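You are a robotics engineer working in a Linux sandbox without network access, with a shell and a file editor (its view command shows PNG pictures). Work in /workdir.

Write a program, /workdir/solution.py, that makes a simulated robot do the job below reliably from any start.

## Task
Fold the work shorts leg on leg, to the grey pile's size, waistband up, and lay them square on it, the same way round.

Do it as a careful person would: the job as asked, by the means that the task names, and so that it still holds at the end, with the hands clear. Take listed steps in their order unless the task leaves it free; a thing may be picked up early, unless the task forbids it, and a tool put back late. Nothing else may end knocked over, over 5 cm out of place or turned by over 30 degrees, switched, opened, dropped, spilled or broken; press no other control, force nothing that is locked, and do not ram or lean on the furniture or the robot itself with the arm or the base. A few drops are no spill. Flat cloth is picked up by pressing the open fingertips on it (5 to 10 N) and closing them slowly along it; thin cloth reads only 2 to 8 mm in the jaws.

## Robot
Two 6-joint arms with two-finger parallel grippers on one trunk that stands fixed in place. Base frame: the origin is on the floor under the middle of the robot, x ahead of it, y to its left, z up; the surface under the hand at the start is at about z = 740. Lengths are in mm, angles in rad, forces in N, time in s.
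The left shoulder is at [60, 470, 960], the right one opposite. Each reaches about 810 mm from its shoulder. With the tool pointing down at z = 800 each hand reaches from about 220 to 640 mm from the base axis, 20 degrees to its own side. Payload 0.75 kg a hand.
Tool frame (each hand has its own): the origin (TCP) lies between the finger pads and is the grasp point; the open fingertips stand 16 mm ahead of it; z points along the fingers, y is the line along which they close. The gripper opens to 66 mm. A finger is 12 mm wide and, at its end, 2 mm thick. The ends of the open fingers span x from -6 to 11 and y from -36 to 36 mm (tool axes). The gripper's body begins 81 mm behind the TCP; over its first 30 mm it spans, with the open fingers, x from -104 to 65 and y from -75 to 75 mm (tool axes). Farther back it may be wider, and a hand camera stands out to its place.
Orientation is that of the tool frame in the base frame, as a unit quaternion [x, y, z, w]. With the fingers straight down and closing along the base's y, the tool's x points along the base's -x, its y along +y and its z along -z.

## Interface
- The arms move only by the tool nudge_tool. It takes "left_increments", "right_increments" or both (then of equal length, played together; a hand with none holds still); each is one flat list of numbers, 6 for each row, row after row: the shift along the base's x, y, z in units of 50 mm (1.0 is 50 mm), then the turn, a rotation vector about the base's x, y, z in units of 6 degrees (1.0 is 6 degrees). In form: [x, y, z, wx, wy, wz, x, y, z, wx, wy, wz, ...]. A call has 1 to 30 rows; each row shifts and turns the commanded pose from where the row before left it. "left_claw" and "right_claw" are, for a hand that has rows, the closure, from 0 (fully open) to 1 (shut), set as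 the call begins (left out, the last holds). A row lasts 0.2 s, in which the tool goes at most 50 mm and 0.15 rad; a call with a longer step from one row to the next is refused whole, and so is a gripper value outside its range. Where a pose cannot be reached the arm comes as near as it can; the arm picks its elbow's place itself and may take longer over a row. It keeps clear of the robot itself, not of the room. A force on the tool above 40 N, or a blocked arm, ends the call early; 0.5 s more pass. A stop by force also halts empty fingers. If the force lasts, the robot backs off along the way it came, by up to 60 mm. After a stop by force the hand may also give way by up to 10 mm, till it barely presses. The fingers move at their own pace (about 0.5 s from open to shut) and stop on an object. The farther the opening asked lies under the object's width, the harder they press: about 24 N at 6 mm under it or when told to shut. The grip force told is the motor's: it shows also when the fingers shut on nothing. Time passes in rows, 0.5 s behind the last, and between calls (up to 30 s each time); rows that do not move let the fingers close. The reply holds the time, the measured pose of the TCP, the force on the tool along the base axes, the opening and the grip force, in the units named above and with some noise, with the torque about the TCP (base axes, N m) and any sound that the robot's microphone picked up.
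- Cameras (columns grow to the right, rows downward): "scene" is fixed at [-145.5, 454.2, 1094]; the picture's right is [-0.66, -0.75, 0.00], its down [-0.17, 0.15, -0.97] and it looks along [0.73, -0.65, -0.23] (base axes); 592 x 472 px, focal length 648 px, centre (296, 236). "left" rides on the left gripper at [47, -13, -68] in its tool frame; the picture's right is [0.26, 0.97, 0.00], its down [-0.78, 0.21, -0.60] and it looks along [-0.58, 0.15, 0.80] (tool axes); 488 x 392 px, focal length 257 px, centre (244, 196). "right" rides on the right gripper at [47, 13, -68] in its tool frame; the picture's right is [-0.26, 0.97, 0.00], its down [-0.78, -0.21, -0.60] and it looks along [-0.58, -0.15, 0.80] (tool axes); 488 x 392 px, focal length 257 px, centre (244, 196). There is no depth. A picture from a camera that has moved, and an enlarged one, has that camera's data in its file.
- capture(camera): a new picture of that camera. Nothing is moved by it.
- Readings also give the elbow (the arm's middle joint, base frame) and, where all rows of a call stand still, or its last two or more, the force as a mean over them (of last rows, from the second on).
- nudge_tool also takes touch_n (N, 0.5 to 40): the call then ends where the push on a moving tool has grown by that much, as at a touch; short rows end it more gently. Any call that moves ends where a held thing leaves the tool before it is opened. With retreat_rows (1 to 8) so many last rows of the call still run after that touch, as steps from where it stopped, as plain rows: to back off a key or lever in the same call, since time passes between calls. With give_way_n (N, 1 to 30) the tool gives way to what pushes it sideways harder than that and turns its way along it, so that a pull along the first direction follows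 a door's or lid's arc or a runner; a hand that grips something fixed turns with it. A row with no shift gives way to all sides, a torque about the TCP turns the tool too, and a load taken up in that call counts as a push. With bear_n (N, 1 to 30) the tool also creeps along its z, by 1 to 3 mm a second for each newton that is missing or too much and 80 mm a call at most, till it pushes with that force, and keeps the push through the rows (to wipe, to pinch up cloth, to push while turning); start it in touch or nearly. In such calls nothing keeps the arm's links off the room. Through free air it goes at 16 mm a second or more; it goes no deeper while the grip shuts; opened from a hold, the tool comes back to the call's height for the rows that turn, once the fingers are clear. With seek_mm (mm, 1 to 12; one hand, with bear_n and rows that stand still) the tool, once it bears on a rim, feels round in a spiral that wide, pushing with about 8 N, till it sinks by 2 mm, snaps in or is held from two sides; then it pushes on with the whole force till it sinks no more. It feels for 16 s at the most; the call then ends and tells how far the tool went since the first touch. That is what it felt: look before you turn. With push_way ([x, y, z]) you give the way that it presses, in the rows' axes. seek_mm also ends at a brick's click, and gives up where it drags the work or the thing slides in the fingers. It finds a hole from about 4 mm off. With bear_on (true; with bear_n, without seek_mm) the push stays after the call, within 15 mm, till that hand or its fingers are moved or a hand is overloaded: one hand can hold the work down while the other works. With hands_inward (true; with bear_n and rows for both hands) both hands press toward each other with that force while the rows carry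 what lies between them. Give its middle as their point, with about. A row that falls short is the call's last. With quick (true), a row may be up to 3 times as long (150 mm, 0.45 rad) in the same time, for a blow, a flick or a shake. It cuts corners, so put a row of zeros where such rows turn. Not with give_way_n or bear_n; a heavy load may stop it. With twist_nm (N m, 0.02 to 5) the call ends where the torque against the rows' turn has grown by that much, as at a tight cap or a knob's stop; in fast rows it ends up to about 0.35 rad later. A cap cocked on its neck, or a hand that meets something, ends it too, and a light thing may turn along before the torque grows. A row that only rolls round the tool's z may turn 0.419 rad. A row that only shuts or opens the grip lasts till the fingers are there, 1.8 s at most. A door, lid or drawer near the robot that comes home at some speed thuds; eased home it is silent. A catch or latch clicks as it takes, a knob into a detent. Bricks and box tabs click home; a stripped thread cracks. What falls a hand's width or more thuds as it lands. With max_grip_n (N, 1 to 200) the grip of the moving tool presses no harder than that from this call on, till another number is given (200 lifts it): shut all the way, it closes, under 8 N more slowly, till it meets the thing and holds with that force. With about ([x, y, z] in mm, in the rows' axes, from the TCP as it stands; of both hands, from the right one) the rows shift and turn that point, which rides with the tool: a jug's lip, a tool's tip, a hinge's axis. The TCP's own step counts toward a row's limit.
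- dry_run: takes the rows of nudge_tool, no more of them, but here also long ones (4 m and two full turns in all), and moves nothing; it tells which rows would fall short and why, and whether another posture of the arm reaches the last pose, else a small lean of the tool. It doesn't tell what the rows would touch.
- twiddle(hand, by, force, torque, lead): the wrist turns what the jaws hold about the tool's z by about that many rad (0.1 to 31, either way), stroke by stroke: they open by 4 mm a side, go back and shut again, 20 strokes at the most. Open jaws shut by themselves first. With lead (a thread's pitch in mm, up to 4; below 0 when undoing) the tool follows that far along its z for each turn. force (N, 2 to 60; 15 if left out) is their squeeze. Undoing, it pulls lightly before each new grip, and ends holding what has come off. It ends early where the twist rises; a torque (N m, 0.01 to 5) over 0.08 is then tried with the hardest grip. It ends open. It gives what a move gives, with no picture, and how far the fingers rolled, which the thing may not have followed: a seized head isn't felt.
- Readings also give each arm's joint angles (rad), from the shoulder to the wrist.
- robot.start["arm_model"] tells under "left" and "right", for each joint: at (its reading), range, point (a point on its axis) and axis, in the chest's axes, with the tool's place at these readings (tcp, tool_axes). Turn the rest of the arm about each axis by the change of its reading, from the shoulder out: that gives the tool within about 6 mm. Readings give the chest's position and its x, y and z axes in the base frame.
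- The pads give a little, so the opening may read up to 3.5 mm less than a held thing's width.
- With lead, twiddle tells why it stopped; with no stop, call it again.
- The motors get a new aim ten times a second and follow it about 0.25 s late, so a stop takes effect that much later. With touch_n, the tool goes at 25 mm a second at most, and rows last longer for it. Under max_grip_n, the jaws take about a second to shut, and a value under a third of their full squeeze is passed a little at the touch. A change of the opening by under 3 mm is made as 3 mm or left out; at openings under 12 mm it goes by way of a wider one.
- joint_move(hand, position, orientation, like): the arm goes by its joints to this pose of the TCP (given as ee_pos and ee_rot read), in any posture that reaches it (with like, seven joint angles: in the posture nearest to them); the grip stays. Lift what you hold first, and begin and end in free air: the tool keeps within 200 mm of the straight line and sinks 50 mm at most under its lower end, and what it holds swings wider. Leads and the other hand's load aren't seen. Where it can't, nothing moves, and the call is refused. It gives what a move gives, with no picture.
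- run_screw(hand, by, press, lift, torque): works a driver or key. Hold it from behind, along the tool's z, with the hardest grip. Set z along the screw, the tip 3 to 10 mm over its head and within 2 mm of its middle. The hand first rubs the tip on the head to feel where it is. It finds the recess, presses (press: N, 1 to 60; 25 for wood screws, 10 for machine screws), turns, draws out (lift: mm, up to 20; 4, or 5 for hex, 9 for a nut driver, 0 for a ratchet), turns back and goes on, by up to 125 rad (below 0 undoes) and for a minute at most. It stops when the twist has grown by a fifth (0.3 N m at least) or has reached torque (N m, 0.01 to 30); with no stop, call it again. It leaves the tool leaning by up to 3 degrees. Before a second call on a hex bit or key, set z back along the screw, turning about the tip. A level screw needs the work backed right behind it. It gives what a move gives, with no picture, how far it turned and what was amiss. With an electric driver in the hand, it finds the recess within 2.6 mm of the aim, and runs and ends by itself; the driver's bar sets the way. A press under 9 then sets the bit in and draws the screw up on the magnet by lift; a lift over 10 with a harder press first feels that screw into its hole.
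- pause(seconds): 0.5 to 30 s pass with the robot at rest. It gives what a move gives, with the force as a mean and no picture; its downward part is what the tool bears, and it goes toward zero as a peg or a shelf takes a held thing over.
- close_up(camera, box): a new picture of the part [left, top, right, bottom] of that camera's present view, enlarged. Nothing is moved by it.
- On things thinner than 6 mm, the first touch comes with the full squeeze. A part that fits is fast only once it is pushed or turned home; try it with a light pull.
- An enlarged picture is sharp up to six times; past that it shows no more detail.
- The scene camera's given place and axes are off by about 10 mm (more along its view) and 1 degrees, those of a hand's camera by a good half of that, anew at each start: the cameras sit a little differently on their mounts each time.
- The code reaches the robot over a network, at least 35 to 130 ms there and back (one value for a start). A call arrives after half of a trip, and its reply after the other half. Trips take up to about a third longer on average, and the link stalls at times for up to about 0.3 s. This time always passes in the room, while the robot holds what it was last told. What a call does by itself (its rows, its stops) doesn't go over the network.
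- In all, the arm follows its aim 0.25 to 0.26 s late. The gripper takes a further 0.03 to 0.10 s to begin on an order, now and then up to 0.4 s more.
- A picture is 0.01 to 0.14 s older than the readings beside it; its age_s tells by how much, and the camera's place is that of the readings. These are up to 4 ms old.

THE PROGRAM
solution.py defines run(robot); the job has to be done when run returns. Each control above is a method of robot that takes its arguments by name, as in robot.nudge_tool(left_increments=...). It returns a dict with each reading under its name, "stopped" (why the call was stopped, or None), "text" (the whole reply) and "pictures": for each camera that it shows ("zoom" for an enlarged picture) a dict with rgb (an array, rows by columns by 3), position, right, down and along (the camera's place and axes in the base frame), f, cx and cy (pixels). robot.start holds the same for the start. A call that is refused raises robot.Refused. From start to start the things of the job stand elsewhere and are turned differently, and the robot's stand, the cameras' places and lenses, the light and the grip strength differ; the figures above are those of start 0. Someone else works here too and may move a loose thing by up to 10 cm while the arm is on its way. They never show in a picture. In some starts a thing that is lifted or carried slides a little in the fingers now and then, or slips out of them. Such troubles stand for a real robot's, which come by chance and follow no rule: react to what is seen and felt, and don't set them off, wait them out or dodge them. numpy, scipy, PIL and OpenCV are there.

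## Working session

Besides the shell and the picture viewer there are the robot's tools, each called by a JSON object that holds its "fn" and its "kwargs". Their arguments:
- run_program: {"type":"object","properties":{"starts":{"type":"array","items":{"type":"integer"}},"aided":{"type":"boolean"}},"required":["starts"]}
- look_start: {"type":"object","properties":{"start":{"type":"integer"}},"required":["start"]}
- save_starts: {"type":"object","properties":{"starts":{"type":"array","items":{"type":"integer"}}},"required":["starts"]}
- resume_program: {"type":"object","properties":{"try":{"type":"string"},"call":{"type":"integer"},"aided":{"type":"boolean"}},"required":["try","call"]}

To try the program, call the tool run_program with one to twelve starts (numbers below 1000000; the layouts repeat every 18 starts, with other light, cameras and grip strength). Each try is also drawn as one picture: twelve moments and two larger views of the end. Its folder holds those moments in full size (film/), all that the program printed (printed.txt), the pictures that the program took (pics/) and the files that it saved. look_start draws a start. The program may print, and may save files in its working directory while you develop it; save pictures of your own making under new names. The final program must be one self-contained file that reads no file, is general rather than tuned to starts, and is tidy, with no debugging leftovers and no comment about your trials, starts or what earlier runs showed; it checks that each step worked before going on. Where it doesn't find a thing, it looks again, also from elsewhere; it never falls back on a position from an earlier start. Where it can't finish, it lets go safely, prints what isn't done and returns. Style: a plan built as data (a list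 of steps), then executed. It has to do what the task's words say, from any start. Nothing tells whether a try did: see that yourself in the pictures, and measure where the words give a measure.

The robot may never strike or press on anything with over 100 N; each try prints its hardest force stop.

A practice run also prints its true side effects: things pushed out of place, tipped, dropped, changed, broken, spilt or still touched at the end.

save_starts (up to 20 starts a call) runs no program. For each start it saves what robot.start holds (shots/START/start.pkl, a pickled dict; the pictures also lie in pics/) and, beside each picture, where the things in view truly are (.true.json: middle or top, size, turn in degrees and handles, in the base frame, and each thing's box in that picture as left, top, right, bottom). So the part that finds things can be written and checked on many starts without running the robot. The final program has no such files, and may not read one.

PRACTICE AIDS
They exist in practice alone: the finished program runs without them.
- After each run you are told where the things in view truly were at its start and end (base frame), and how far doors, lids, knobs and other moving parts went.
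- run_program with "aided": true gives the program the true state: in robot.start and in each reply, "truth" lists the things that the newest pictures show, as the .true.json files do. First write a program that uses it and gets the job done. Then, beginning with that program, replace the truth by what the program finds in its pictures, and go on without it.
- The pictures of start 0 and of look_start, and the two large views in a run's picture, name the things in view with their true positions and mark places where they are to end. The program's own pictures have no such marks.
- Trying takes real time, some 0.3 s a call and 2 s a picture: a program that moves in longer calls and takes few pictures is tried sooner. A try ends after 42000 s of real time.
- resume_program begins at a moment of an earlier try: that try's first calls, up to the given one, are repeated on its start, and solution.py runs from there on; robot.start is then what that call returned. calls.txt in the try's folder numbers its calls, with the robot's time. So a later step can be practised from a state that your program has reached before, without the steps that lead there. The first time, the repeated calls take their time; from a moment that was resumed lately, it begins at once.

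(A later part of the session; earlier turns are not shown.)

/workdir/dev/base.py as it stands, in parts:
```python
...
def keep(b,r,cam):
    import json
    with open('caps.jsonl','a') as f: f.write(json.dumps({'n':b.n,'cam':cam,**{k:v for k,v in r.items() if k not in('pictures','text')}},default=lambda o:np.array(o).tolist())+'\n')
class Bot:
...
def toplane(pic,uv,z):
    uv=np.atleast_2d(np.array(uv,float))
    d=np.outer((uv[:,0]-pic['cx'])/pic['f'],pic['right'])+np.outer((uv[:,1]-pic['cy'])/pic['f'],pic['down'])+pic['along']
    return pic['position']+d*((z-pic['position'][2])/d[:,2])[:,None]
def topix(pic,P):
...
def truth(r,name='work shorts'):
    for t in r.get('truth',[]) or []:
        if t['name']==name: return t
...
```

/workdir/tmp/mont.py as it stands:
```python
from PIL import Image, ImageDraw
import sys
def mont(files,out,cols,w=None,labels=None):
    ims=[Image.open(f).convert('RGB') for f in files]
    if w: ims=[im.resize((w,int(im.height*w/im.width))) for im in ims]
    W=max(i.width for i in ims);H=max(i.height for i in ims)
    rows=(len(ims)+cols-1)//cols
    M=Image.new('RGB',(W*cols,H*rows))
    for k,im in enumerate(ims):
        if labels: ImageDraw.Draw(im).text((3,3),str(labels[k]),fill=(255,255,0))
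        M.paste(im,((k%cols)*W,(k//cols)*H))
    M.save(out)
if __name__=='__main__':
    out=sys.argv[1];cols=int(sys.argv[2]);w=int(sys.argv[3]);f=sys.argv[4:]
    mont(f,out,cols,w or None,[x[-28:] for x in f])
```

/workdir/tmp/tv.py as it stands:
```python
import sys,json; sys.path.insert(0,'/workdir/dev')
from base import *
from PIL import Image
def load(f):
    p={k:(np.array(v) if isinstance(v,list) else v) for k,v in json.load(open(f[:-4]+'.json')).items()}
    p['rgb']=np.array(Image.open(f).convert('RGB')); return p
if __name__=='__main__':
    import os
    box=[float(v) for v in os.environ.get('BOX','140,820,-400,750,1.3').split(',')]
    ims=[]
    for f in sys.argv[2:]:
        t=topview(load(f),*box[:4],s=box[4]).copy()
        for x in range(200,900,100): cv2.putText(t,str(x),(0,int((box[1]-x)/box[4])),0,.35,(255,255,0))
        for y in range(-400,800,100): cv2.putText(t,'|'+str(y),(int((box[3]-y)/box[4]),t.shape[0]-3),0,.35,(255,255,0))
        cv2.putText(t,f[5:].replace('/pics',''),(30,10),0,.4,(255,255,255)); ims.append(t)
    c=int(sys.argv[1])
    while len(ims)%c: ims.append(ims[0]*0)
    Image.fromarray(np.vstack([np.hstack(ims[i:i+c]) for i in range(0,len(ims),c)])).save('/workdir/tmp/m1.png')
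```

{"fn": "run_program", "kwargs": {"starts": [0,1,3,4,6,7,10,11,12,13,14,15], "aided": true}}

```text
start 0: the program ran to its end; ended at 180 s after 128 calls; force stops 0; side effects: none; picture: runs/023_start0/film.png
truly, at the start (base frame, mm): work shorts middle [423.0, 0.0, 743.0], its own corners (two of the hem, then the upper outer ends) [[185.0, -317.0, 746.0], [185.0, 317.0, 746.0], [665.0, 198.0, 747.0], [664.0, -195.0, 750.0]], the middle of its top edge [665.0, 0.0, 743.0], 100% lying open; folded shorts middle [407.0, 490.0, 764.0], turned -92.0 degrees; scrap tray middle [280.0, -420.0, 756.0], turned -90.0 degrees; folded shorts middle [401.0, 496.0, 748.0], turned -95.0 degrees
truly, at the end (base frame, mm): work shorts middle [561.0, 169.0, 775.0], its own corners (two of the hem, then the upper outer ends) [[539.0, 37.0, 742.0], [581.0, 133.0, 741.0], [642.0, 111.0, 748.0], [694.0, 170.0, 744.0]], the middle of its top edge [604.0, 280.0, 741.0], 17% lying open; folded shorts middle [421.0, 466.0, 764.0], turned -104.0 degrees; folded shorts middle [408.0, 471.0, 748.0], turned -95.0 degrees

start 1: the program ran to its end; ended at 195 s after 127 calls; force stops 0; side effects: shorts pile was pushed out of place; picture: runs/023_start1/film.png
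truly, at the start (base frame, mm): work shorts middle [423.0, 0.0, 743.0], its own corners (two of the hem, then the upper outer ends) [[185.0, -317.0, 746.0], [185.0, 317.0, 746.0], [665.0, 198.0, 747.0], [664.0, -195.0, 750.0]], the middle of its top edge [665.0, 0.0, 743.0], 100% lying open; scrap tray middle [280.0, -420.0, 756.0], turned -90.0 degrees
truly, at the end (base frame, mm): work shorts middle [423.0, 349.0, 780.0], its own corners (two of the hem, then the upper outer ends) [[377.0, 229.0, 765.0], [423.0, 198.0, 763.0], [586.0, 326.0, 775.0], [564.0, 399.0, 801.0]], the middle of its top edge [543.0, 509.0, 760.0], 31% lying open; scrap tray middle [280.0, -420.0, 756.0], turned -90.0 degrees; folded shorts middle [392.0, 469.0, 748.0], turned -91.0 degrees; folded shorts middle [440.0, 274.0, 760.0], turned -121.0 degrees; worn gear middle [305.0, -560.0, 782.0], turned -90.0 degrees; ratchet cover middle [305.0, -573.0, 780.0], turned -90.0 degrees; new gear middle [500.0, -530.0, 765.0], turned -70.0 degrees

start 3: the program ran to its end; ended at 180 s after 126 calls; force stops 0; side effects: none; picture: runs/023_start3/film.png
truly, at the start (base frame, mm): work shorts middle [423.0, 50.0, 743.0], its own corners (two of the hem, then the upper outer ends) [[185.0, -267.0, 746.0], [185.0, 367.0, 746.0], [665.0, 248.0, 747.0], [664.0, -145.0, 750.0]], the middle of its top edge [665.0, 50.0, 743.0], 100% lying open; scrap tray middle [280.0, -370.0, 756.0], turned -90.0 degrees
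truly, at the end (base frame, mm): work shorts middle [460.0, 373.0, 788.0], its own corners (two of the hem, then the upper outer ends) [[367.0, 248.0, 744.0], [431.0, 311.0, 741.0], [509.0, 275.0, 741.0], [589.0, 328.0, 746.0]], the middle of its top edge [530.0, 456.0, 749.0], 18% lying open; folded shorts middle [379.0, 498.0, 763.0], turned -112.0 degrees; folded shorts middle [350.0, 545.0, 748.0], turned -97.0 degrees

start 4: the program ran to its end; ended at 176 s after 126 calls; force stops 0; side effects: none; picture: runs/023_start4/film.png
truly, at the start (base frame, mm): work shorts middle [473.0, 50.0, 743.0], its own corners (two of the hem, then the upper outer ends) [[235.0, -267.0, 746.0], [235.0, 367.0, 746.0], [715.0, 248.0, 747.0], [714.0, -145.0, 750.0]], the middle of its top edge [715.0, 50.0, 743.0], 100% lying open; folded shorts middle [501.0, 531.0, 764.0], turned -90.0 degrees; folded shorts middle [495.0, 536.0, 748.0], turned -92.0 degrees; scrap tray middle [330.0, -370.0, 756.0], turned -90.0 degrees
truly, at the end (base frame, mm): work shorts middle [617.0, 281.0, 770.0], its own corners (two of the hem, then the upper outer ends) [[502.0, 294.0, 742.0], [542.0, 297.0, 741.0], [602.0, 208.0, 745.0], [660.0, 189.0, 742.0]], the middle of its top edge [702.0, 350.0, 742.0], 18% lying open; folded shorts middle [495.0, 485.0, 764.0], turned -107.0 degrees; folded shorts middle [491.0, 551.0, 748.0], turned -91.0 degrees

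start 6: the program ran to its end; ended at 191 s after 125 calls; force stops 0; side effects: shorts pile was pushed out of place; picture: runs/023_start6/film.png
truly, at the start (base frame, mm): work shorts middle [423.0, 100.0, 743.0], its own corners (two of the hem, then the upper outer ends) [[185.0, -217.0, 746.0], [185.0, 417.0, 746.0], [665.0, 298.0, 747.0], [664.0, -95.0, 750.0]], the middle of its top edge [665.0, 100.0, 743.0], 100% lying open; scrap tray middle [280.0, -320.0, 756.0], turned -90.0 degrees; folded shorts middle [335.0, 610.0, 764.0], turned -88.0 degrees; folded shorts middle [329.0, 616.0, 748.0], turned -91.0 degrees
truly, at the end (base frame, mm): work shorts middle [349.0, 630.0, 767.0], its own corners (two of the hem, then the upper outer ends) [[389.0, 444.0, 757.0], [394.0, 622.0, 746.0], [504.0, 643.0, 741.0], [433.0, 518.0, 774.0]], the middle of its top edge [493.0, 653.0, 760.0], 29% lying open; scrap tray middle [280.0, -320.0, 756.0], turned -90.0 degrees; worn gear middle [305.0, -460.0, 782.0], turned -90.0 degrees; ratchet cover middle [305.0, -473.0, 780.0], turned -90.0 degrees; folded shorts middle [249.0, 740.0, 748.0], turned -87.0 degrees; worn pawl middle [305.0, -492.0, 778.0], turned -90.0 degrees; new gear middle [500.0, -430.0, 765.0], turned -70.0 degrees; new pawl middle [469.0, -519.0, 761.0], turned -55.0 degrees

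start 7: the program ran to its end; ended at 191 s after 127 calls; force stops 1, the hardest at 60 N; side effects: shorts pile was pushed out of place; picture: runs/023_start7/film.png
truly, at the start (base frame, mm): work shorts middle [473.0, -50.0, 743.0], its own corners (two of the hem, then the upper outer ends) [[235.0, -367.0, 746.0], [235.0, 267.0, 746.0], [715.0, 148.0, 747.0], [714.0, -245.0, 750.0]], the middle of its top edge [715.0, -50.0, 743.0], 100% lying open; scrap tray middle [330.0, -470.0, 756.0], turned -90.0 degrees; folded shorts middle [415.0, 436.0, 764.0], turned -84.0 degrees; folded shorts middle [408.0, 441.0, 748.0], turned -86.0 degrees
truly, at the end (base frame, mm): work shorts middle [419.0, 362.0, 780.0], its own corners (two of the hem, then the upper outer ends) [[425.0, 198.0, 772.0], [495.0, 202.0, 777.0], [562.0, 337.0, 779.0], [562.0, 378.0, 796.0]], the middle of its top edge [542.0, 519.0, 757.0], 30% lying open; folded shorts middle [410.0, 435.0, 748.0], turned -87.0 degrees; folded shorts middle [444.0, 266.0, 763.0], turned -115.0 degrees; scrap tray middle [330.0, -470.0, 756.0], turned -90.0 degrees; worn gear middle [355.0, -610.0, 782.0], turned -90.0 degrees; ratchet cover middle [355.0, -623.0, 780.0], turned -90.0 degrees

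start 10: the program ran to its end; ended at 69 s after 47 calls; force stops 0; side effects: shorts is still touched; picture: runs/023_start10/film.png
truly, at the start (base frame, mm): work shorts middle [423.0, 0.0, 743.0], its own corners (two of the hem, then the upper outer ends) [[185.0, -317.0, 746.0], [185.0, 317.0, 746.0], [665.0, 198.0, 747.0], [664.0, -195.0, 750.0]], the middle of its top edge [665.0, 0.0, 743.0], 100% lying open; scrap tray middle [280.0, -420.0, 756.0], turned -90.0 degrees
truly, at the end (base frame, mm): work shorts middle [333.0, 14.0, 799.0], its own corners (two of the hem, then the upper outer ends) [[137.0, 22.0, 741.0], [157.0, 32.0, 745.0], [530.0, 178.0, 745.0], [491.0, -187.0, 749.0]], the middle of its top edge [562.0, -10.0, 742.0], 54% lying open
FAIL empty neck

start 11: the program ran to its end; ended at 177 s after 129 calls; force stops 0; side effects: shorts pile was pushed out of place; picture: runs/023_start11/film.png
truly, at the start (base frame, mm): work shorts middle [423.0, 0.0, 743.0], its own corners (two of the hem, then the upper outer ends) [[185.0, -317.0, 746.0], [185.0, 317.0, 746.0], [665.0, 198.0, 747.0], [664.0, -195.0, 750.0]], the middle of its top edge [665.0, 0.0, 743.0], 100% lying open; scrap tray middle [280.0, -420.0, 756.0], turned -90.0 degrees; folded shorts middle [357.0, 505.0, 764.0], turned -90.0 degrees; folded shorts middle [351.0, 511.0, 748.0], turned -92.0 degrees
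truly, at the end (base frame, mm): work shorts middle [394.0, 337.0, 791.0], its own corners (two of the hem, then the upper outer ends) [[313.0, 238.0, 769.0], [399.0, 202.0, 781.0], [456.0, 236.0, 764.0], [504.0, 264.0, 775.0]], the middle of its top edge [587.0, 382.0, 768.0], 28% lying open; scrap tray middle [280.0, -420.0, 756.0], turned -90.0 degrees; folded shorts middle [359.0, 492.0, 747.0], turned -92.0 degrees; folded shorts middle [441.0, 288.0, 758.0], turned -113.0 degrees; worn gear middle [305.0, -560.0, 782.0], turned -90.0 degrees; ratchet cover middle [305.0, -573.0, 780.0], turned -90.0 degrees

start 12: the program ran to its end; ended at 181 s after 127 calls; force stops 0; side effects: none; picture: runs/023_start12/film.png
truly, at the start (base frame, mm): work shorts middle [423.0, -50.0, 743.0], its own corners (two of the hem, then the upper outer ends) [[185.0, -367.0, 746.0], [185.0, 267.0, 746.0], [665.0, 148.0, 747.0], [664.0, -245.0, 750.0]], the middle of its top edge [665.0, -50.0, 743.0], 100% lying open; scrap tray middle [280.0, -470.0, 756.0], turned -90.0 degrees; folded shorts middle [374.0, 437.0, 764.0], turned -93.0 degrees; folded shorts middle [368.0, 443.0, 748.0], turned -96.0 degrees
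truly, at the end (base frame, mm): work shorts middle [553.0, 296.0, 773.0], its own corners (two of the hem, then the upper outer ends) [[389.0, 199.0, 750.0], [431.0, 339.0, 774.0], [454.0, 290.0, 772.0], [584.0, 206.0, 741.0]], the middle of its top edge [593.0, 332.0, 741.0], 26% lying open; folded shorts middle [399.0, 406.0, 764.0], turned -121.0 degrees; folded shorts middle [376.0, 436.0, 748.0], turned -98.0 degrees; scrap tray middle [280.0, -470.0, 756.0], turned -90.0 degrees; new gear middle [500.0, -580.0, 765.0], turned -70.0 degrees

start 13: the program ran to its end; ended at 186 s after 127 calls; force stops 0; side effects: none; picture: runs/023_start13/film.png
truly, at the start (base frame, mm): work shorts middle [423.0, 0.0, 743.0], its own corners (two of the hem, then the upper outer ends) [[185.0, -317.0, 746.0], [185.0, 317.0, 746.0], [665.0, 198.0, 747.0], [664.0, -195.0, 750.0]], the middle of its top edge [665.0, 0.0, 743.0], 100% lying open; scrap tray middle [280.0, -420.0, 756.0], turned -90.0 degrees; folded shorts middle [336.0, 491.0, 764.0], turned -88.0 degrees
truly, at the end (base frame, mm): work shorts middle [576.0, 237.0, 766.0], its own corners (two of the hem, then the upper outer ends) [[468.0, 298.0, 741.0], [501.0, 317.0, 742.0], [539.0, 127.0, 741.0], [628.0, 56.0, 745.0]], the middle of its top edge [568.0, 186.0, 741.0], 24% lying open; folded shorts middle [352.0, 487.0, 764.0], turned -100.0 degrees; folded shorts middle [338.0, 479.0, 748.0], turned -91.0 degrees

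start 14: the program ran to its end; ended at 191 s after 129 calls; force stops 0; side effects: shorts pile was pushed out of place; picture: runs/023_start14/film.png
truly, at the start (base frame, mm): work shorts middle [473.0, -50.0, 743.0], its own corners (two of the hem, then the upper outer ends) [[235.0, -367.0, 746.0], [235.0, 267.0, 746.0], [715.0, 148.0, 747.0], [714.0, -245.0, 750.0]], the middle of its top edge [715.0, -50.0, 743.0], 100% lying open; scrap tray middle [330.0, -470.0, 756.0], turned -90.0 degrees; folded shorts middle [398.0, 431.0, 764.0], turned -85.0 degrees; folded shorts middle [392.0, 436.0, 748.0], turned -88.0 degrees
truly, at the end (base frame, mm): work shorts middle [461.0, 298.0, 791.0], its own corners (two of the hem, then the upper outer ends) [[519.0, 222.0, 759.0], [542.0, 232.0, 766.0], [546.0, 292.0, 741.0], [583.0, 233.0, 756.0]], the middle of its top edge [587.0, 330.0, 749.0], 19% lying open; folded shorts middle [438.0, 374.0, 763.0], turned -77.0 degrees; folded shorts middle [389.0, 443.0, 748.0], turned -87.0 degrees; scrap tray middle [330.0, -470.0, 756.0], turned -90.0 degrees; worn gear middle [355.0, -610.0, 782.0], turned -90.0 degrees; ratchet cover middle [355.0, -623.0, 780.0], turned -90.0 degrees

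start 15: the program ran to its end; ended at 188 s after 127 calls; force stops 0; side effects: shorts pile was pushed out of place; picture: runs/023_start15/film.png
truly, at the start (base frame, mm): work shorts middle [423.0, 0.0, 743.0], its own corners (two of the hem, then the upper outer ends) [[185.0, -317.0, 746.0], [185.0, 317.0, 746.0], [665.0, 198.0, 747.0], [664.0, -195.0, 750.0]], the middle of its top edge [665.0, 0.0, 743.0], 100% lying open; scrap tray middle [280.0, -420.0, 756.0], turned -90.0 degrees; folded shorts middle [427.0, 501.0, 764.0], turned -84.0 degrees
truly, at the end (base frame, mm): work shorts middle [476.0, 532.0, 777.0], its own corners (two of the hem, then the upper outer ends) [[504.0, 377.0, 780.0], [510.0, 483.0, 760.0], [573.0, 475.0, 742.0], [509.0, 397.0, 791.0]], the middle of its top edge [626.0, 526.0, 775.0], 25% lying open; folded shorts middle [421.0, 502.0, 748.0], turned -87.0 degrees; scrap tray middle [280.0, -420.0, 756.0], turned -90.0 degrees; folded shorts middle [457.0, 270.0, 758.0], turned -121.0 degrees; ratchet cover middle [305.0, -573.0, 780.0], turned -90.0 degrees
```

```bash
cd /workdir; for k in 0 1 3 4 6 7 10 11 12 13 14 15; do grep -E "VAR|slid |level|grab|raised right|FAIL|SHORT" runs/023_start$k/log.txt | sed 's/M=.*moved/mv/; s/   //; s/raised right //; s/level //' | cut -c1-75 | tr '\n' '|' | cut -c1-700; echo; done
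```

```text
VAR 0 14 6|slid 63.5 overlap 5.5 [230.7  85.8 745.9]|right: rolls 4.6 -5.3 z 744.4 743.6 -> -1.0 z0 741.1|grab right F=14 roll -1.4->-0.5 mv [ 2.9  2.8 -0.7] w=3.4|w=3.4|w=3.4|grab left F=12 roll -0.2->-0.3 mv [ 0.5 -2.5 -0.1] w=5.5|right: rolls 5.4 -3.9 z 745.5 745.8 -> 1.1 z0 742.9|grab right F=14 roll 1.3->0.5 mv [4.3 2.1 1.7] w=10.6|w=8.2|w=8.0|left: rolls 5.3 -5.0 z 747.4 746.2 -> -0.9 z0 743.8|grab left F=14 roll -0.3->-1.3 mv [-19.4 -14.5  -1. ] w=0.0|SHORT ['right hand out of reach, approached as far as the arm can: row 26 (|SHORT ['right hand out of reach, approached as far as the arm can: row 1 (r|SHORT ['right hand out of reach, approached as far as the arm can: row 5 (r|

VAR 1 24 6|slid 64.2 overlap 6.2 [231.2  86.3 741.6]|right: rolls 4.6 -5.5 z 743.1 744.2 -> 0.5 z0 740.6|grab right F=24 roll 0.8->1.7 mv [ 3.5  3.6 -0. ] w=6.9|w=3.6|w=3.6|SHORT ['left hand out of reach, approached as far as the arm can: row 13 (r|grab left F=12 roll 0.4->-0.3 mv [ 2.6  1.7 -0.2] w=8.3|right: rolls 5.2 -4.0 z 748.6 746.6 -> -1.1 z0 744.9|grab right F=24 roll -2.0->-3.4 mv [ 5.5  4.9 -0.1] w=8.4|w=7.1|w=6.9|left: rolls 4.8 -4.8 z 746.0 747.4 -> 1.3 z0 743.8|grab left F=24 roll 1.4->1.4 mv [ 4.8 -3.9 -0.1] w=7.7|SHORT ['right hand out of reach, approached as far as the arm can: row 27 (|SHORT ["right hand out of reach, approached as far as the arm can: row 2 (r|

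VAR 3 14 16|slid 73.7 overlap 15.7 [230.4 135.8 743.1]|right: rolls 4.5 -5.8 z 748.6 750.9 -> 1.3 z0 746.7|grab right F=14 roll 1.4->1.9 mv [ 0.6  2.6 -0.2] w=4.2|w=4.2|w=4.2|SHORT ['left hand out of reach, approached as far as the arm can: row 7 (ro|SHORT ['left hand out of reach, approached as far as the arm can: row 2 (ro|grab left F=12 roll 0.2->-0.2 mv [ 0.6 -2.2 -0.1] w=7.6|right: rolls 5.3 -3.8 z 751.7 749.1 -> -1.4 z0 747.7|grab right F=14 roll -1.2->-2.6 mv [ 4.3  4.2 -0.1] w=7.2|w=7.2|w=6.8|left: rolls 5.1 -4.9 z 744.8 744.4 -> -0.2 z0 741.6|grab left F=14 roll 0.3->-0.8 mv [-18.6 -13.5  -0.5] w=0.0|SHORT ['right hand out of reach, approached as far as the arm can: row 26 (|SHORT [

VAR 4 24 16|slid 73.1 overlap 15.1 [278.8 137.3 743.7]|right: rolls 4.5 -5.4 z 747.1 748.0 -> 0.3 z0 744.6|grab right F=24 roll 0.6->1.7 mv [4.3 2.8 0.1] w=7.3|w=5.4|w=5.1|grab left F=12 roll -0.4->-0.6 mv [ 0.9 -2.5 -0.2] w=4.3|right: rolls 5.3 -3.9 z 751.2 748.8 -> -1.3 z0 747.2|grab right F=24 roll -2.1->-4.2 mv [6.2 5.7 0.6] w=8.9|w=8.4|w=8.4|left: rolls 5.2 -4.9 z 745.1 746.1 -> 1.0 z0 742.5|grab left F=24 roll 1.4->1.0 mv [12.2 -8.9  0.8] w=4.3|SHORT ['right hand out of reach, approached as far as the arm can: row 24 (|SHORT ['right hand out of reach, approached as far as the arm can: row 1 (r|SHORT ['right hand out of reach, approached as far as the arm can: row 2 (r|SHORT ['right han

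VAR 6 14 26|slid 84.0 overlap 26.0 [230.7 186.2 739.8]|right: rolls 4.6 -5.5 z 740.1 738.0 -> -2.2 z0 736.0|grab right F=14 roll -2.6->-1.9 mv [-0.5  3.8 -0.2] w=3.5|w=3.5|w=3.5|grab left F=12 roll 0.2->-0.2 mv [ 3.2  0.2 -0. ] w=2.8|right: rolls 5.3 -3.8 z 742.7 744.5 -> 2.3 z0 740.8|grab right F=14 roll 2.6->1.9 mv [ 1.8  2.4 -0.8] w=8.8|w=8.0|w=7.7|left: rolls 4.9 -4.9 z 744.8 748.3 -> 2.9 z0 743.6|grab left F=14 roll 3.1->3.0 mv [6.7 2.1 0.3] w=6.6|SHORT ['right hand out of reach, approached as far as the arm can: row 26 (|

VAR 7 24 26|slid 83.9 overlap 25.9 [281.4  37.1 742.9]|right: rolls 4.5 -5.5 z 745.9 746.3 -> -0.2 z0 743.1|grab right F=24 roll -0.0->1.2 mv [ 3.7  5.5 -0. ] w=3.7|w=3.7|w=3.7|grab left F=12 roll 0.5->-0.3 mv [ 2.9 -0.9  0.2] w=6.8|right: rolls 5.2 -4.3 z 748.6 747.9 -> -0.1 z0 745.5|grab right F=24 roll -1.0->-2.7 mv [ 6.5  6.  -0.7] w=9.2|w=8.8|w=7.1|left: rolls 4.8 -5.0 z 744.1 746.6 -> 2.0 z0 742.4|grab left F=24 roll 2.2->2.2 mv [10.5  0.9  0.4] w=7.5|

VAR 10 14 6|slid 64.0 overlap 6.0 [229.6  86.7 742. ]|right: rolls 4.6 -5.5 z 746.6 748.0 -> 0.7 z0 744.3|grab right F=14 roll 0.6->1.2 mv [ 1.3  3.4 -0. ] w=5.4|w=4.5|w=4.5|SHORT ['left hand out of reach, approached as far as the arm can: row 11 (r|SHORT ['left hand out of reach, approached as far as the arm can: row 2 (ro|grab left F=12 roll -0.5->-0.5 mv [-1.2 -4.1  0. ] w=3.2|FAIL empty neck|

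VAR 11 24 6|slid 64.3 overlap 6.3 [231.4  87.6 742.9]|right: rolls 4.6 -5.5 z 740.9 740.9 -> -0.5 z0 737.9|grab right F=24 roll -0.5->0.8 mv [ 2.3  4.8 -0.5] w=3.4|w=3.4|w=3.4|SHORT ['left hand out of reach, approached as far as the arm can: row 7 (ro|SHORT ['left hand out of reach, approached as far as the arm can: row 2 (ro|grab left F=12 roll 0.1->-0.3 mv [-0.  -2.6 -0. ] w=2.9|right: rolls 5.3 -4.3 z 748.1 745.2 -> -1.9 z0 743.8|grab right F=24 roll -2.6->-3.7 mv [ 3.6  4.6 -0.6] w=12.4|w=8.4|w=8.2|left: rolls 5.1 -4.8 z 743.2 742.2 -> -0.7 z0 739.7|grab left F=24 roll -0.0->-1.2 mv [-18.5 -14.4  -0.6] w=0.0|SHORT ["right hand out of reach, approached as far as the arm can: row 27 (|SHOR

VAR 12 14 16|slid 73.4 overlap 15.4 [229.8  36.  747.8]|right: rolls 4.6 -5.5 z 744.6 745.2 -> 0.1 z0 741.9|grab right F=14 roll 0.1->0.3 mv [1.5 1.5 0.2] w=7.3|w=3.4|w=3.4|grab left F=12 roll -0.3->-0.2 mv [-0.1 -4.  -0.2] w=7.8|right: rolls 5.0 -4.3 z 749.6 747.3 -> -1.6 z0 745.7|grab right F=14 roll -1.7->-2.1 mv [2.6 2.3 0.2] w=7.3|w=7.0|w=6.7|left: rolls 4.8 -5.0 z 751.1 748.7 -> -2.1 z0 747.0|grab left F=14 roll -2.8->-2.6 mv [-2.1 -5.2 -0.4] w=8.7|SHORT ['right hand out of reach, approached as far as the arm can: row 21 (|SHORT ['right hand out of reach, approached as far as the arm can: row 1 (r|

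VAR 13 24 16|slid 74.8 overlap 16.8 [229.7  87.4 742.8]|right: rolls 4.6 -5.4 z 737.7 738.1 -> -0.1 z0 734.9|grab right F=24 roll 0.1->1.0 mv [2.1 3.5 0.2] w=7.4|w=6.7|w=6.7|SHORT ['left hand out of reach, approached as far as the arm can: row 6 (ro|SHORT ['left hand out of reach, approached as far as the arm can: row 2 (ro|grab left F=12 roll 0.8->0.0 mv [ 1.6 -0.3 -0.1] w=8.5|right: rolls 5.5 -4.2 z 745.7 742.2 -> -2.2 z0 741.0|grab right F=24 roll -3.6->-4.7 mv [3.8 4.1 0.6] w=11.8|w=7.4|w=7.0|left: rolls 5.0 -4.9 z 741.9 740.3 -> -1.2 z0 738.1|grab left F=24 roll -1.8->-1.9 mv [-11.2 -12.3   0.3] w=4.1|SHORT ['right hand out of reach, approached as far as the arm can: row 25 (|SHORT ['ri

VAR 14 14 26|slid 82.5 overlap 24.5 [279.8  37.  745.2]|right: rolls 4.6 -5.5 z 747.2 747.9 -> 0.1 z0 744.5|grab right F=14 roll 0.1->0.6 mv [ 2.5  2.6 -0.1] w=4.6|w=4.3|w=4.3|grab left F=12 roll 0.3->-0.4 mv [ 2.1 -1.8  0.1] w=8.4|right: rolls 5.4 -4.2 z 749.8 748.9 -> -0.1 z0 746.4|grab right F=14 roll -0.0->-1.0 mv [3.9 3.9 1.2] w=8.4|w=6.7|w=6.7|left: rolls 5.2 -4.9 z 746.7 746.1 -> -0.3 z0 743.4|grab left F=14 roll -0.7->0.3 mv [19.3  9.5 -0.9] w=0.0|SHORT ['right hand out of reach, approached as far as the arm can: row 1 (r|

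VAR 15 24 26|slid 84.2 overlap 26.2 [229.7  86.5 743.8]|right: rolls 4.5 -5.3 z 744.9 745.0 -> -0.3 z0 742.0|grab right F=24 roll -0.2->1.0 mv [ 2.7  4.6 -0.1] w=4.2|w=3.8|w=3.8|SHORT ['left hand out of reach, approached as far as the arm can: row 15 (r|grab left F=12 roll -0.6->-0.7 mv [-0.9 -2.3 -0.4] w=4.2|right: rolls 5.7 -4.7 z 746.0 746.6 -> 1.1 z0 743.2|grab right F=24 roll 0.1->-0.7 mv [ 1.9  3.6 -0.8] w=8.0|w=6.5|w=4.2|left: rolls 4.8 -4.8 z 751.1 750.0 -> -0.9 z0 747.7|grab left F=24 roll -1.3->-1.2 mv [ 0.3 -5.   0.1] w=6.5|SHORT ["right hand out of reach, approached as far as the arm can: row 20 (|
```

```bash
cd /workdir && grep -vE "^#" runs/023_start1/log.txt | cut -c1-170; ls runs/023_start1/pics | grep png | tr '\n' ' '
```

```text
VAR 1 24 6
   truth [[185, -317, 746], [185, 317, 746], [665, 198, 747], [664, -195, 750]] neck=[665.0, 0.0, 743.0] top=757.0 open=1.0
   piles [([393.0, 475.0, 764.0], -87.0), ([387.0, 480.0, 748.0], -90.0)]
   slid 64.2 overlap 6.2 [231.2  86.3 741.6]
   raised left w=65.9
   level right: rolls 4.6 -5.5 z 743.1 744.2 -> 0.5 z0 740.6
   grab right F=24 roll 0.8->1.7 M=[-0.44, 0.04, 0.08] tip [227.7 -23.7 740.7] moved [ 3.5  3.6 -0. ] w=6.9
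   raised right w=3.6
   raised right w=3.6
   truth [[164, -279, 743], [132, 196, 753], [625, 197, 747], [652, -196, 750]] neck=[657.0, 0.0, 742.0] top=813.0 open=0.91
   truth [[107, -82, 714], [112, 139, 750], [593, 189, 746], [564, -198, 749]] neck=[605.0, -8.0, 742.0] top=923.0 open=0.71
   truth [[120, 8, 748], [125, 57, 747], [552, 189, 746], [520, -196, 749]] neck=[571.0, -8.0, 742.0] top=973.0 open=0.61
skew 0 g [549.1  -6.4   0. ]
   SHORT ['left hand out of reach, approached as far as the arm can: row 13 (row 13: joint 2 at its end (1 is at the shoulder); short by 0.0 mm and 0.0 rad)']
   grab left F=12 roll 0.4->-0.3 M=[0.29, 0.06, 0.11] tip [554.8 -13.2 752.2] moved [ 2.6  1.7 -0.2] w=8.3
   raised left w=8.1
   truth [[373, -371, 817], [372, -326, 805], [615, 10, 754], [663, -29, 765]] neck=[668.0, 42.0, 926.0] top=1070.0 open=0.16
   truth [[345, -283, 771], [348, -278, 742], [626, 110, 742], [685, 67, 750]] neck=[577.0, 214.0, 742.0] top=772.0 open=0.48
   truth [[343, -269, 772], [345, -265, 742], [613, 130, 742], [675, 89, 751]] neck=[562.0, 236.0, 746.0] top=773.0 open=0.49
axis 33.15795045215756 G [475.9 -99.2   0. ] 557.1538491125714
   level right: rolls 5.2 -4.0 z 748.6 746.6 -> -1.1 z0 744.9
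   grab right F=24 roll -2.0->-3.4 M=[-0.52, 0.42, 0.02] tip [481.8 -93.  744.5] moved [ 5.5  4.9 -0.1] w=8.4
   raised right w=7.1
   raised right w=6.9
   truth [[382, -264, 772], [380, -262, 742], [609, 95, 742], [674, 37, 752]] neck=[590.0, 203.0, 747.0] top=803.0 open=0.45
   truth [[389, -318, 772], [385, -312, 742], [623, 38, 743], [697, -11, 751]] neck=[592.0, 141.0, 747.0] top=806.0 open=0.43
   dragged [427.4 491.6 769. ] [  58.  -232.9   -5.9] asked [  56.8 -245.2   -0. ]
   raised left w=65.8
   piles [([446.0, 274.0, 759.0], -116.0), ([393.0, 467.0, 747.0], -91.0)]
   level left: rolls 4.8 -4.8 z 746.0 747.4 -> 1.3 z0 743.8
   grab left F=24 roll 1.4->1.4 M=[0.53, -0.16, 0.13] tip [385.1 -34.7 744.6] moved [ 4.8 -3.9 -0.1] w=7.7
   raised left w=6.6
span 209.3004992057825
   truth [[450, -299, 862], [476, -273, 841], [437, -187, 773], [529, -172, 781]] neck=[397.0, -33.0, 758.0] top=1050.0 open=0.09
   truth [[434, 210, 871], [457, 196, 853], [536, 193, 783], [608, 130, 800]] neck=[634.0, 318.0, 780.0] top=1054.0 open=0.11
   SHORT ['right hand out of reach, approached as far as the arm can: row 27 (row 27: joint 2 at its end (1 is at the shoulder); short by 14.0 mm and 0.017 rad)']
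   truth [[393, 217, 772], [437, 188, 772], [527, 204, 772], [557, 169, 815]] neck=[624.0, 343.0, 779.0] top=819.0 open=0.28
   SHORT ["right hand out of reach, approached as far as the arm can: row 2 (row 2: the arm would meet the robot's body; short by 8.0 mm and 0.0 rad)"]
   piles [([440.0, 274.0, 759.0], -121.0), ([392.0, 468.0, 747.0], -91.0)]
   truth [[379, 220, 766], [422, 187, 762], [514, 195, 759], [540, 147, 790]] neck=[619.0, 324.0, 774.0] top=808.0 open=0.29
   dragged [504.9 270.8 771.6] [-57.8 234.2  -1.5] asked [-55.6 237.8   0. ]
   raised left w=65.7
   piles [([440.0, 274.0, 760.0], -121.0), ([392.0, 469.0, 748.0], -91.0)]
   truth [[377, 229, 765], [423, 198, 763], [586, 326, 775], [564, 399, 801]] neck=[543.0, 509.0, 760.0] top=826.0 open=0.31
home [393. 475.   0.] 3.0
000_left.png 000_right.png 000_scene.png 002_right.png 005_left.png 009_left.png 012_left.png 017_left.png 021_right.png 033_right.png 037_right.png 039_right.png 040_scene.png 042_scene.png 044_scene.png 046_left.png 052_left.png 056_left.png 059_scene.png 060_left.png 061_right.png 065_scene.png 072_right.png 074_right.png 085_right.png 089_right.png 091_right.png 092_scene.png 094_scene.png 095_right.png 099_left.png 102_left.png 105_left.png 107_left.png 117_left.png 121_left.png 123_scene.png 124_left.png 125_right.png 127_scene.png 129_scene.png 130_left.png 131_right.png 136_left.png 137_scene.png 141_left.png 144_left.png 147_left.png 148_scene.png 
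```

```bash
cd /workdir
cat > tmp/caps.py <<'EOF'
import sys,json,glob,os; sys.path.insert(0,'/workdir/dev'); sys.path.insert(0,'/workdir/tmp')
from base import *
from tv import load
def caps(d):
    C=[json.loads(l) for l in open(d+'/caps.jsonl')]; F=[f for f in sorted(glob.glob(d+'/pics/*.png')) if not os.path.basename(f).startswith('000')]
    assert len(C)==len(F),(len(C),len(F))
    for c,f in zip(C,F): c['file']=f
    return C
EOF
python3 - <<'EOF'
import sys; sys.path.insert(0,'/workdir/tmp')
from caps import *
from mont import mont
fs=[]
for k in (0,1,3,4,6,7,11,12,13,14,15):
    C=caps(f'runs/023_start{k}')
    c=[c for c in C if c['cam']=='right' and c['right_ee_pos'][2]>1050 and c['right_width']>60 and c['time']>50][0]; fs.append(c['file']); t=truth(c)
    print(k,np.array(t['own_corners']).astype(int).tolist(),t['neck'])
open('tmp/fs.txt','w').write(' '.join(fs))
EOF
BOX=160,760,-380,330,1.8 python3 tmp/tv.py 4 $(cat tmp/fs.txt)
```

```text
Traceback (most recent call last):
  File "<stdin>", line 7, in <module>
KeyError: 'right_ee_pos'
cat: tmp/fs.txt: No such file or directory
Traceback (most recent call last):
  File "/workdir/tmp/tv.py", line 18, in <module>
    Image.fromarray(np.vstack([np.hstack(ims[i:i+c]) for i in range(0,len(ims),c)])).save('/workdir/tmp/m1.png')
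                    ~~~~~~~~~^^^^^^^^^^^^^^^^^^^^^^^^^^^^^^^^^^^^^^^^^^^^^^^^^^^^^^
ValueError: need at least one array to concatenate
```

View /workdir/tmp/m1.png

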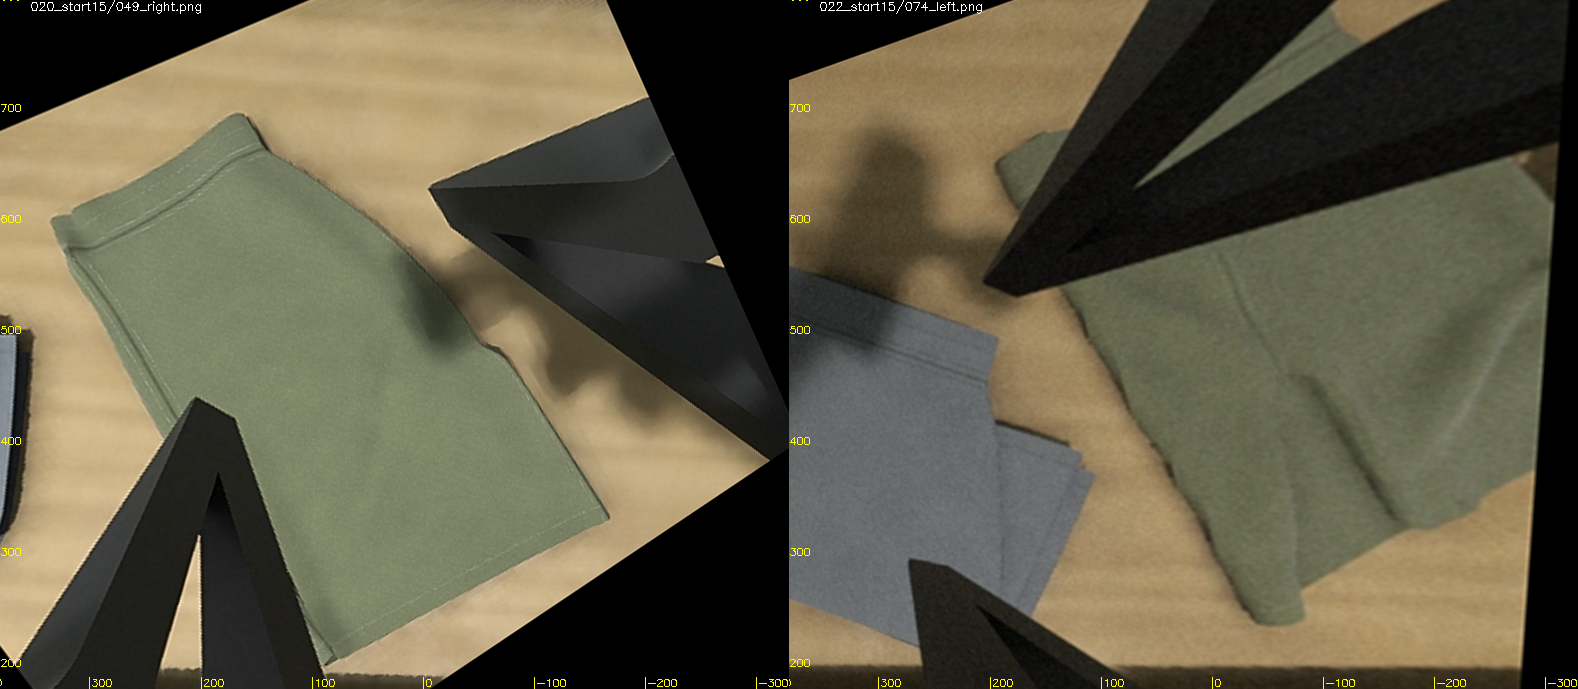

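```bash
cd /workdir && head -c 300 runs/023_start0/caps.jsonl; echo; cat runs/023_start0/pics/002_right.json | head -c 600; echo; python3 - <<'EOF'
s=open('dev/base.py').read()
s=s.replace("**{k:v for k,v in r.items() if k not in('pictures','text')}}","**{k:v for k,v in {**b.last,**r}.items() if k not in('pictures','text')}}")
open('dev/base.py','w').write(s)
import sys; sys.path.insert(0,'/workdir/tmp')
from caps import *
fs=[]
for k in (0,1,3,4,6,7,11,12,13,14,15):
    C=caps(f'runs/023_start{k}')
    c=[c for c in C if c['cam']=='right' and np.linalg.norm(load(c['file'])['position']-[450,-90,1150])<45 and c['n']>40][0]; fs.append(c['file']); t=truth(c)
    print(k,np.array(t['own_corners']).astype(int).tolist(),t['neck'])
open('tmp/fs.txt','w').write(' '.join(fs))
EOF
BOX=160,760,-380,330,1.9 python3 tmp/tv.py 4 $(cat tmp/fs.txt)
```

```text
{"n": 2, "cam": "right", "stopped": null, "taken": "", "truth": [{"name": "work shorts", "centre": [423.0, 0.0, 743.0], "corners": [[185.0, -317.0, 746.0], [664.0, -195.0, 750.0], [665.0, 198.0, 747.0], [185.0, 317.0, 746.0]], "top_z": 757.0, "own_corners": [[185.0, -317.0, 746.0], [185.0, 317.0, 74
{"position": [400.7, -59.3, 1142.0], "right": [0.3374, -0.9344, -0.114], "down": [-0.9406, -0.33, -0.0797], "along": [0.0369, 0.1341, -0.9903], "f": 257.4, "cx": 244.0, "cy": 196.0, "age_s": 0.039}
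0 [[369, -276, 747], [331, -269, 743], [592, 129, 742], [675, 110, 747]] [553.0, 245.0, 743.0]
1 [[343, -269, 772], [345, -265, 742], [613, 130, 742], [675, 89, 751]] [562.0, 236.0, 746.0]
3 [[354, -263, 772], [342, -269, 742], [580, 135, 742], [672, 108, 749]] [556.0, 246.0, 742.0]
4 [[361, -262, 765], [342, -260, 742], [611, 134, 742], [672, 116, 764]] [552.0, 251.0, 746.0]
6 [[316, -253, 763], [318, -223, 741], [620, 81, 741], [657, 64, 758]] [566.0, 236.0, 747.0]
7 [[354, -262, 759], [316, -261, 742], [610, 113, 742], [675, 93, 760]] [567.0, 236.0, 741.0]
11 [[357, -267, 752], [309, -279, 742], [635, 43, 741], [614, 65, 757]] [564.0, 229.0, 741.0]
12 [[371, -263, 756], [267, -256, 748], [594, 70, 741], [614, 77, 754]] [565.0, 212.0, 742.0]
13 [[354, -231, 748], [320, -276, 742], [596, 113, 741], [660, 115, 783]] [586.0, 222.0, 742.0]
14 [[364, -260, 770], [343, -263, 742], [606, 141, 742], [675, 100, 747]] [563.0, 249.0, 749.0]
15 [[351, -265, 756], [420, -187, 741], [561, 141, 742], [674, 98, 749]] [556.0, 250.0, 749.0]
```

View /workdir/tmp/m1.png

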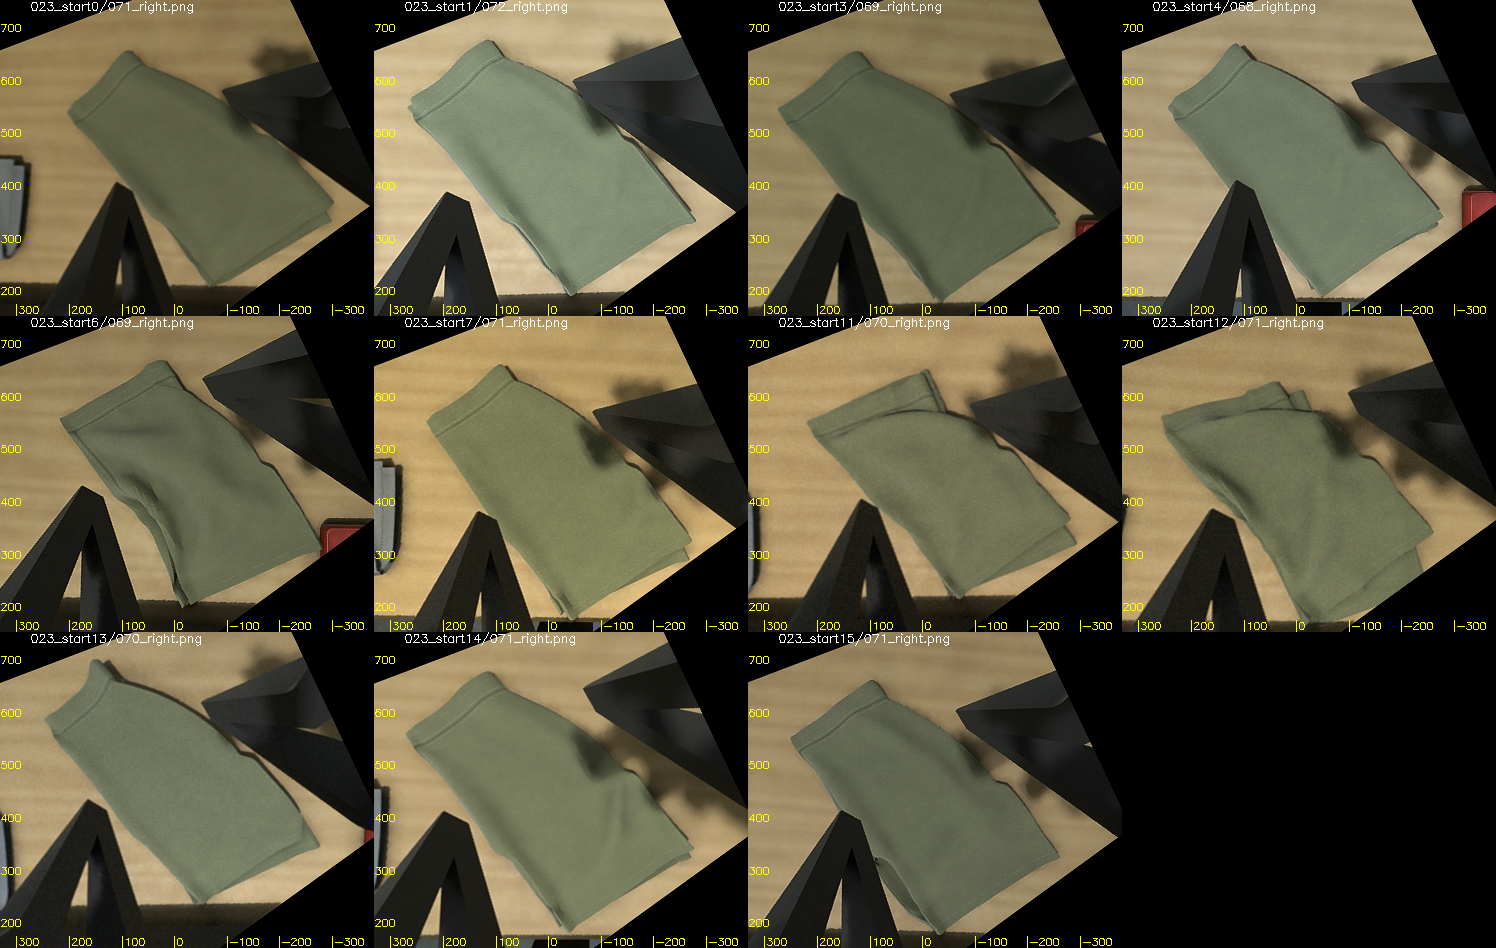

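```bash
cd /workdir && python3 - <<'EOF'
import sys; sys.path.insert(0,'/workdir/tmp')
from caps import *
from mont import mont
fs=[]
for k in (0,1,4,7,14,15):
    C=caps(f'runs/023_start{k}')
    i=[i for i,c in enumerate(C) if c['cam']=='right' and np.linalg.norm(load(c['file'])['position']-[450,-90,1150])<45 and c['n']>40][0]
    r=[c for c in C[i+1:] if c['cam']=='right']; j=[j for j,c in enumerate(C) if c['cam']=='left' and np.linalg.norm(load(c['file'])['position']-[400,260,1120])<45][0]
    l=[c for c in C[j:] if c['cam']=='left']
    fs+=[r[1]['file'],r[3]['file'],l[0]['file'],l[2]['file'],l[3]['file']]
mont(fs,'tmp/m1.png',5,300,[f[5:].replace('/pics','') for f in fs])
EOF
```

```text
(no output)
```

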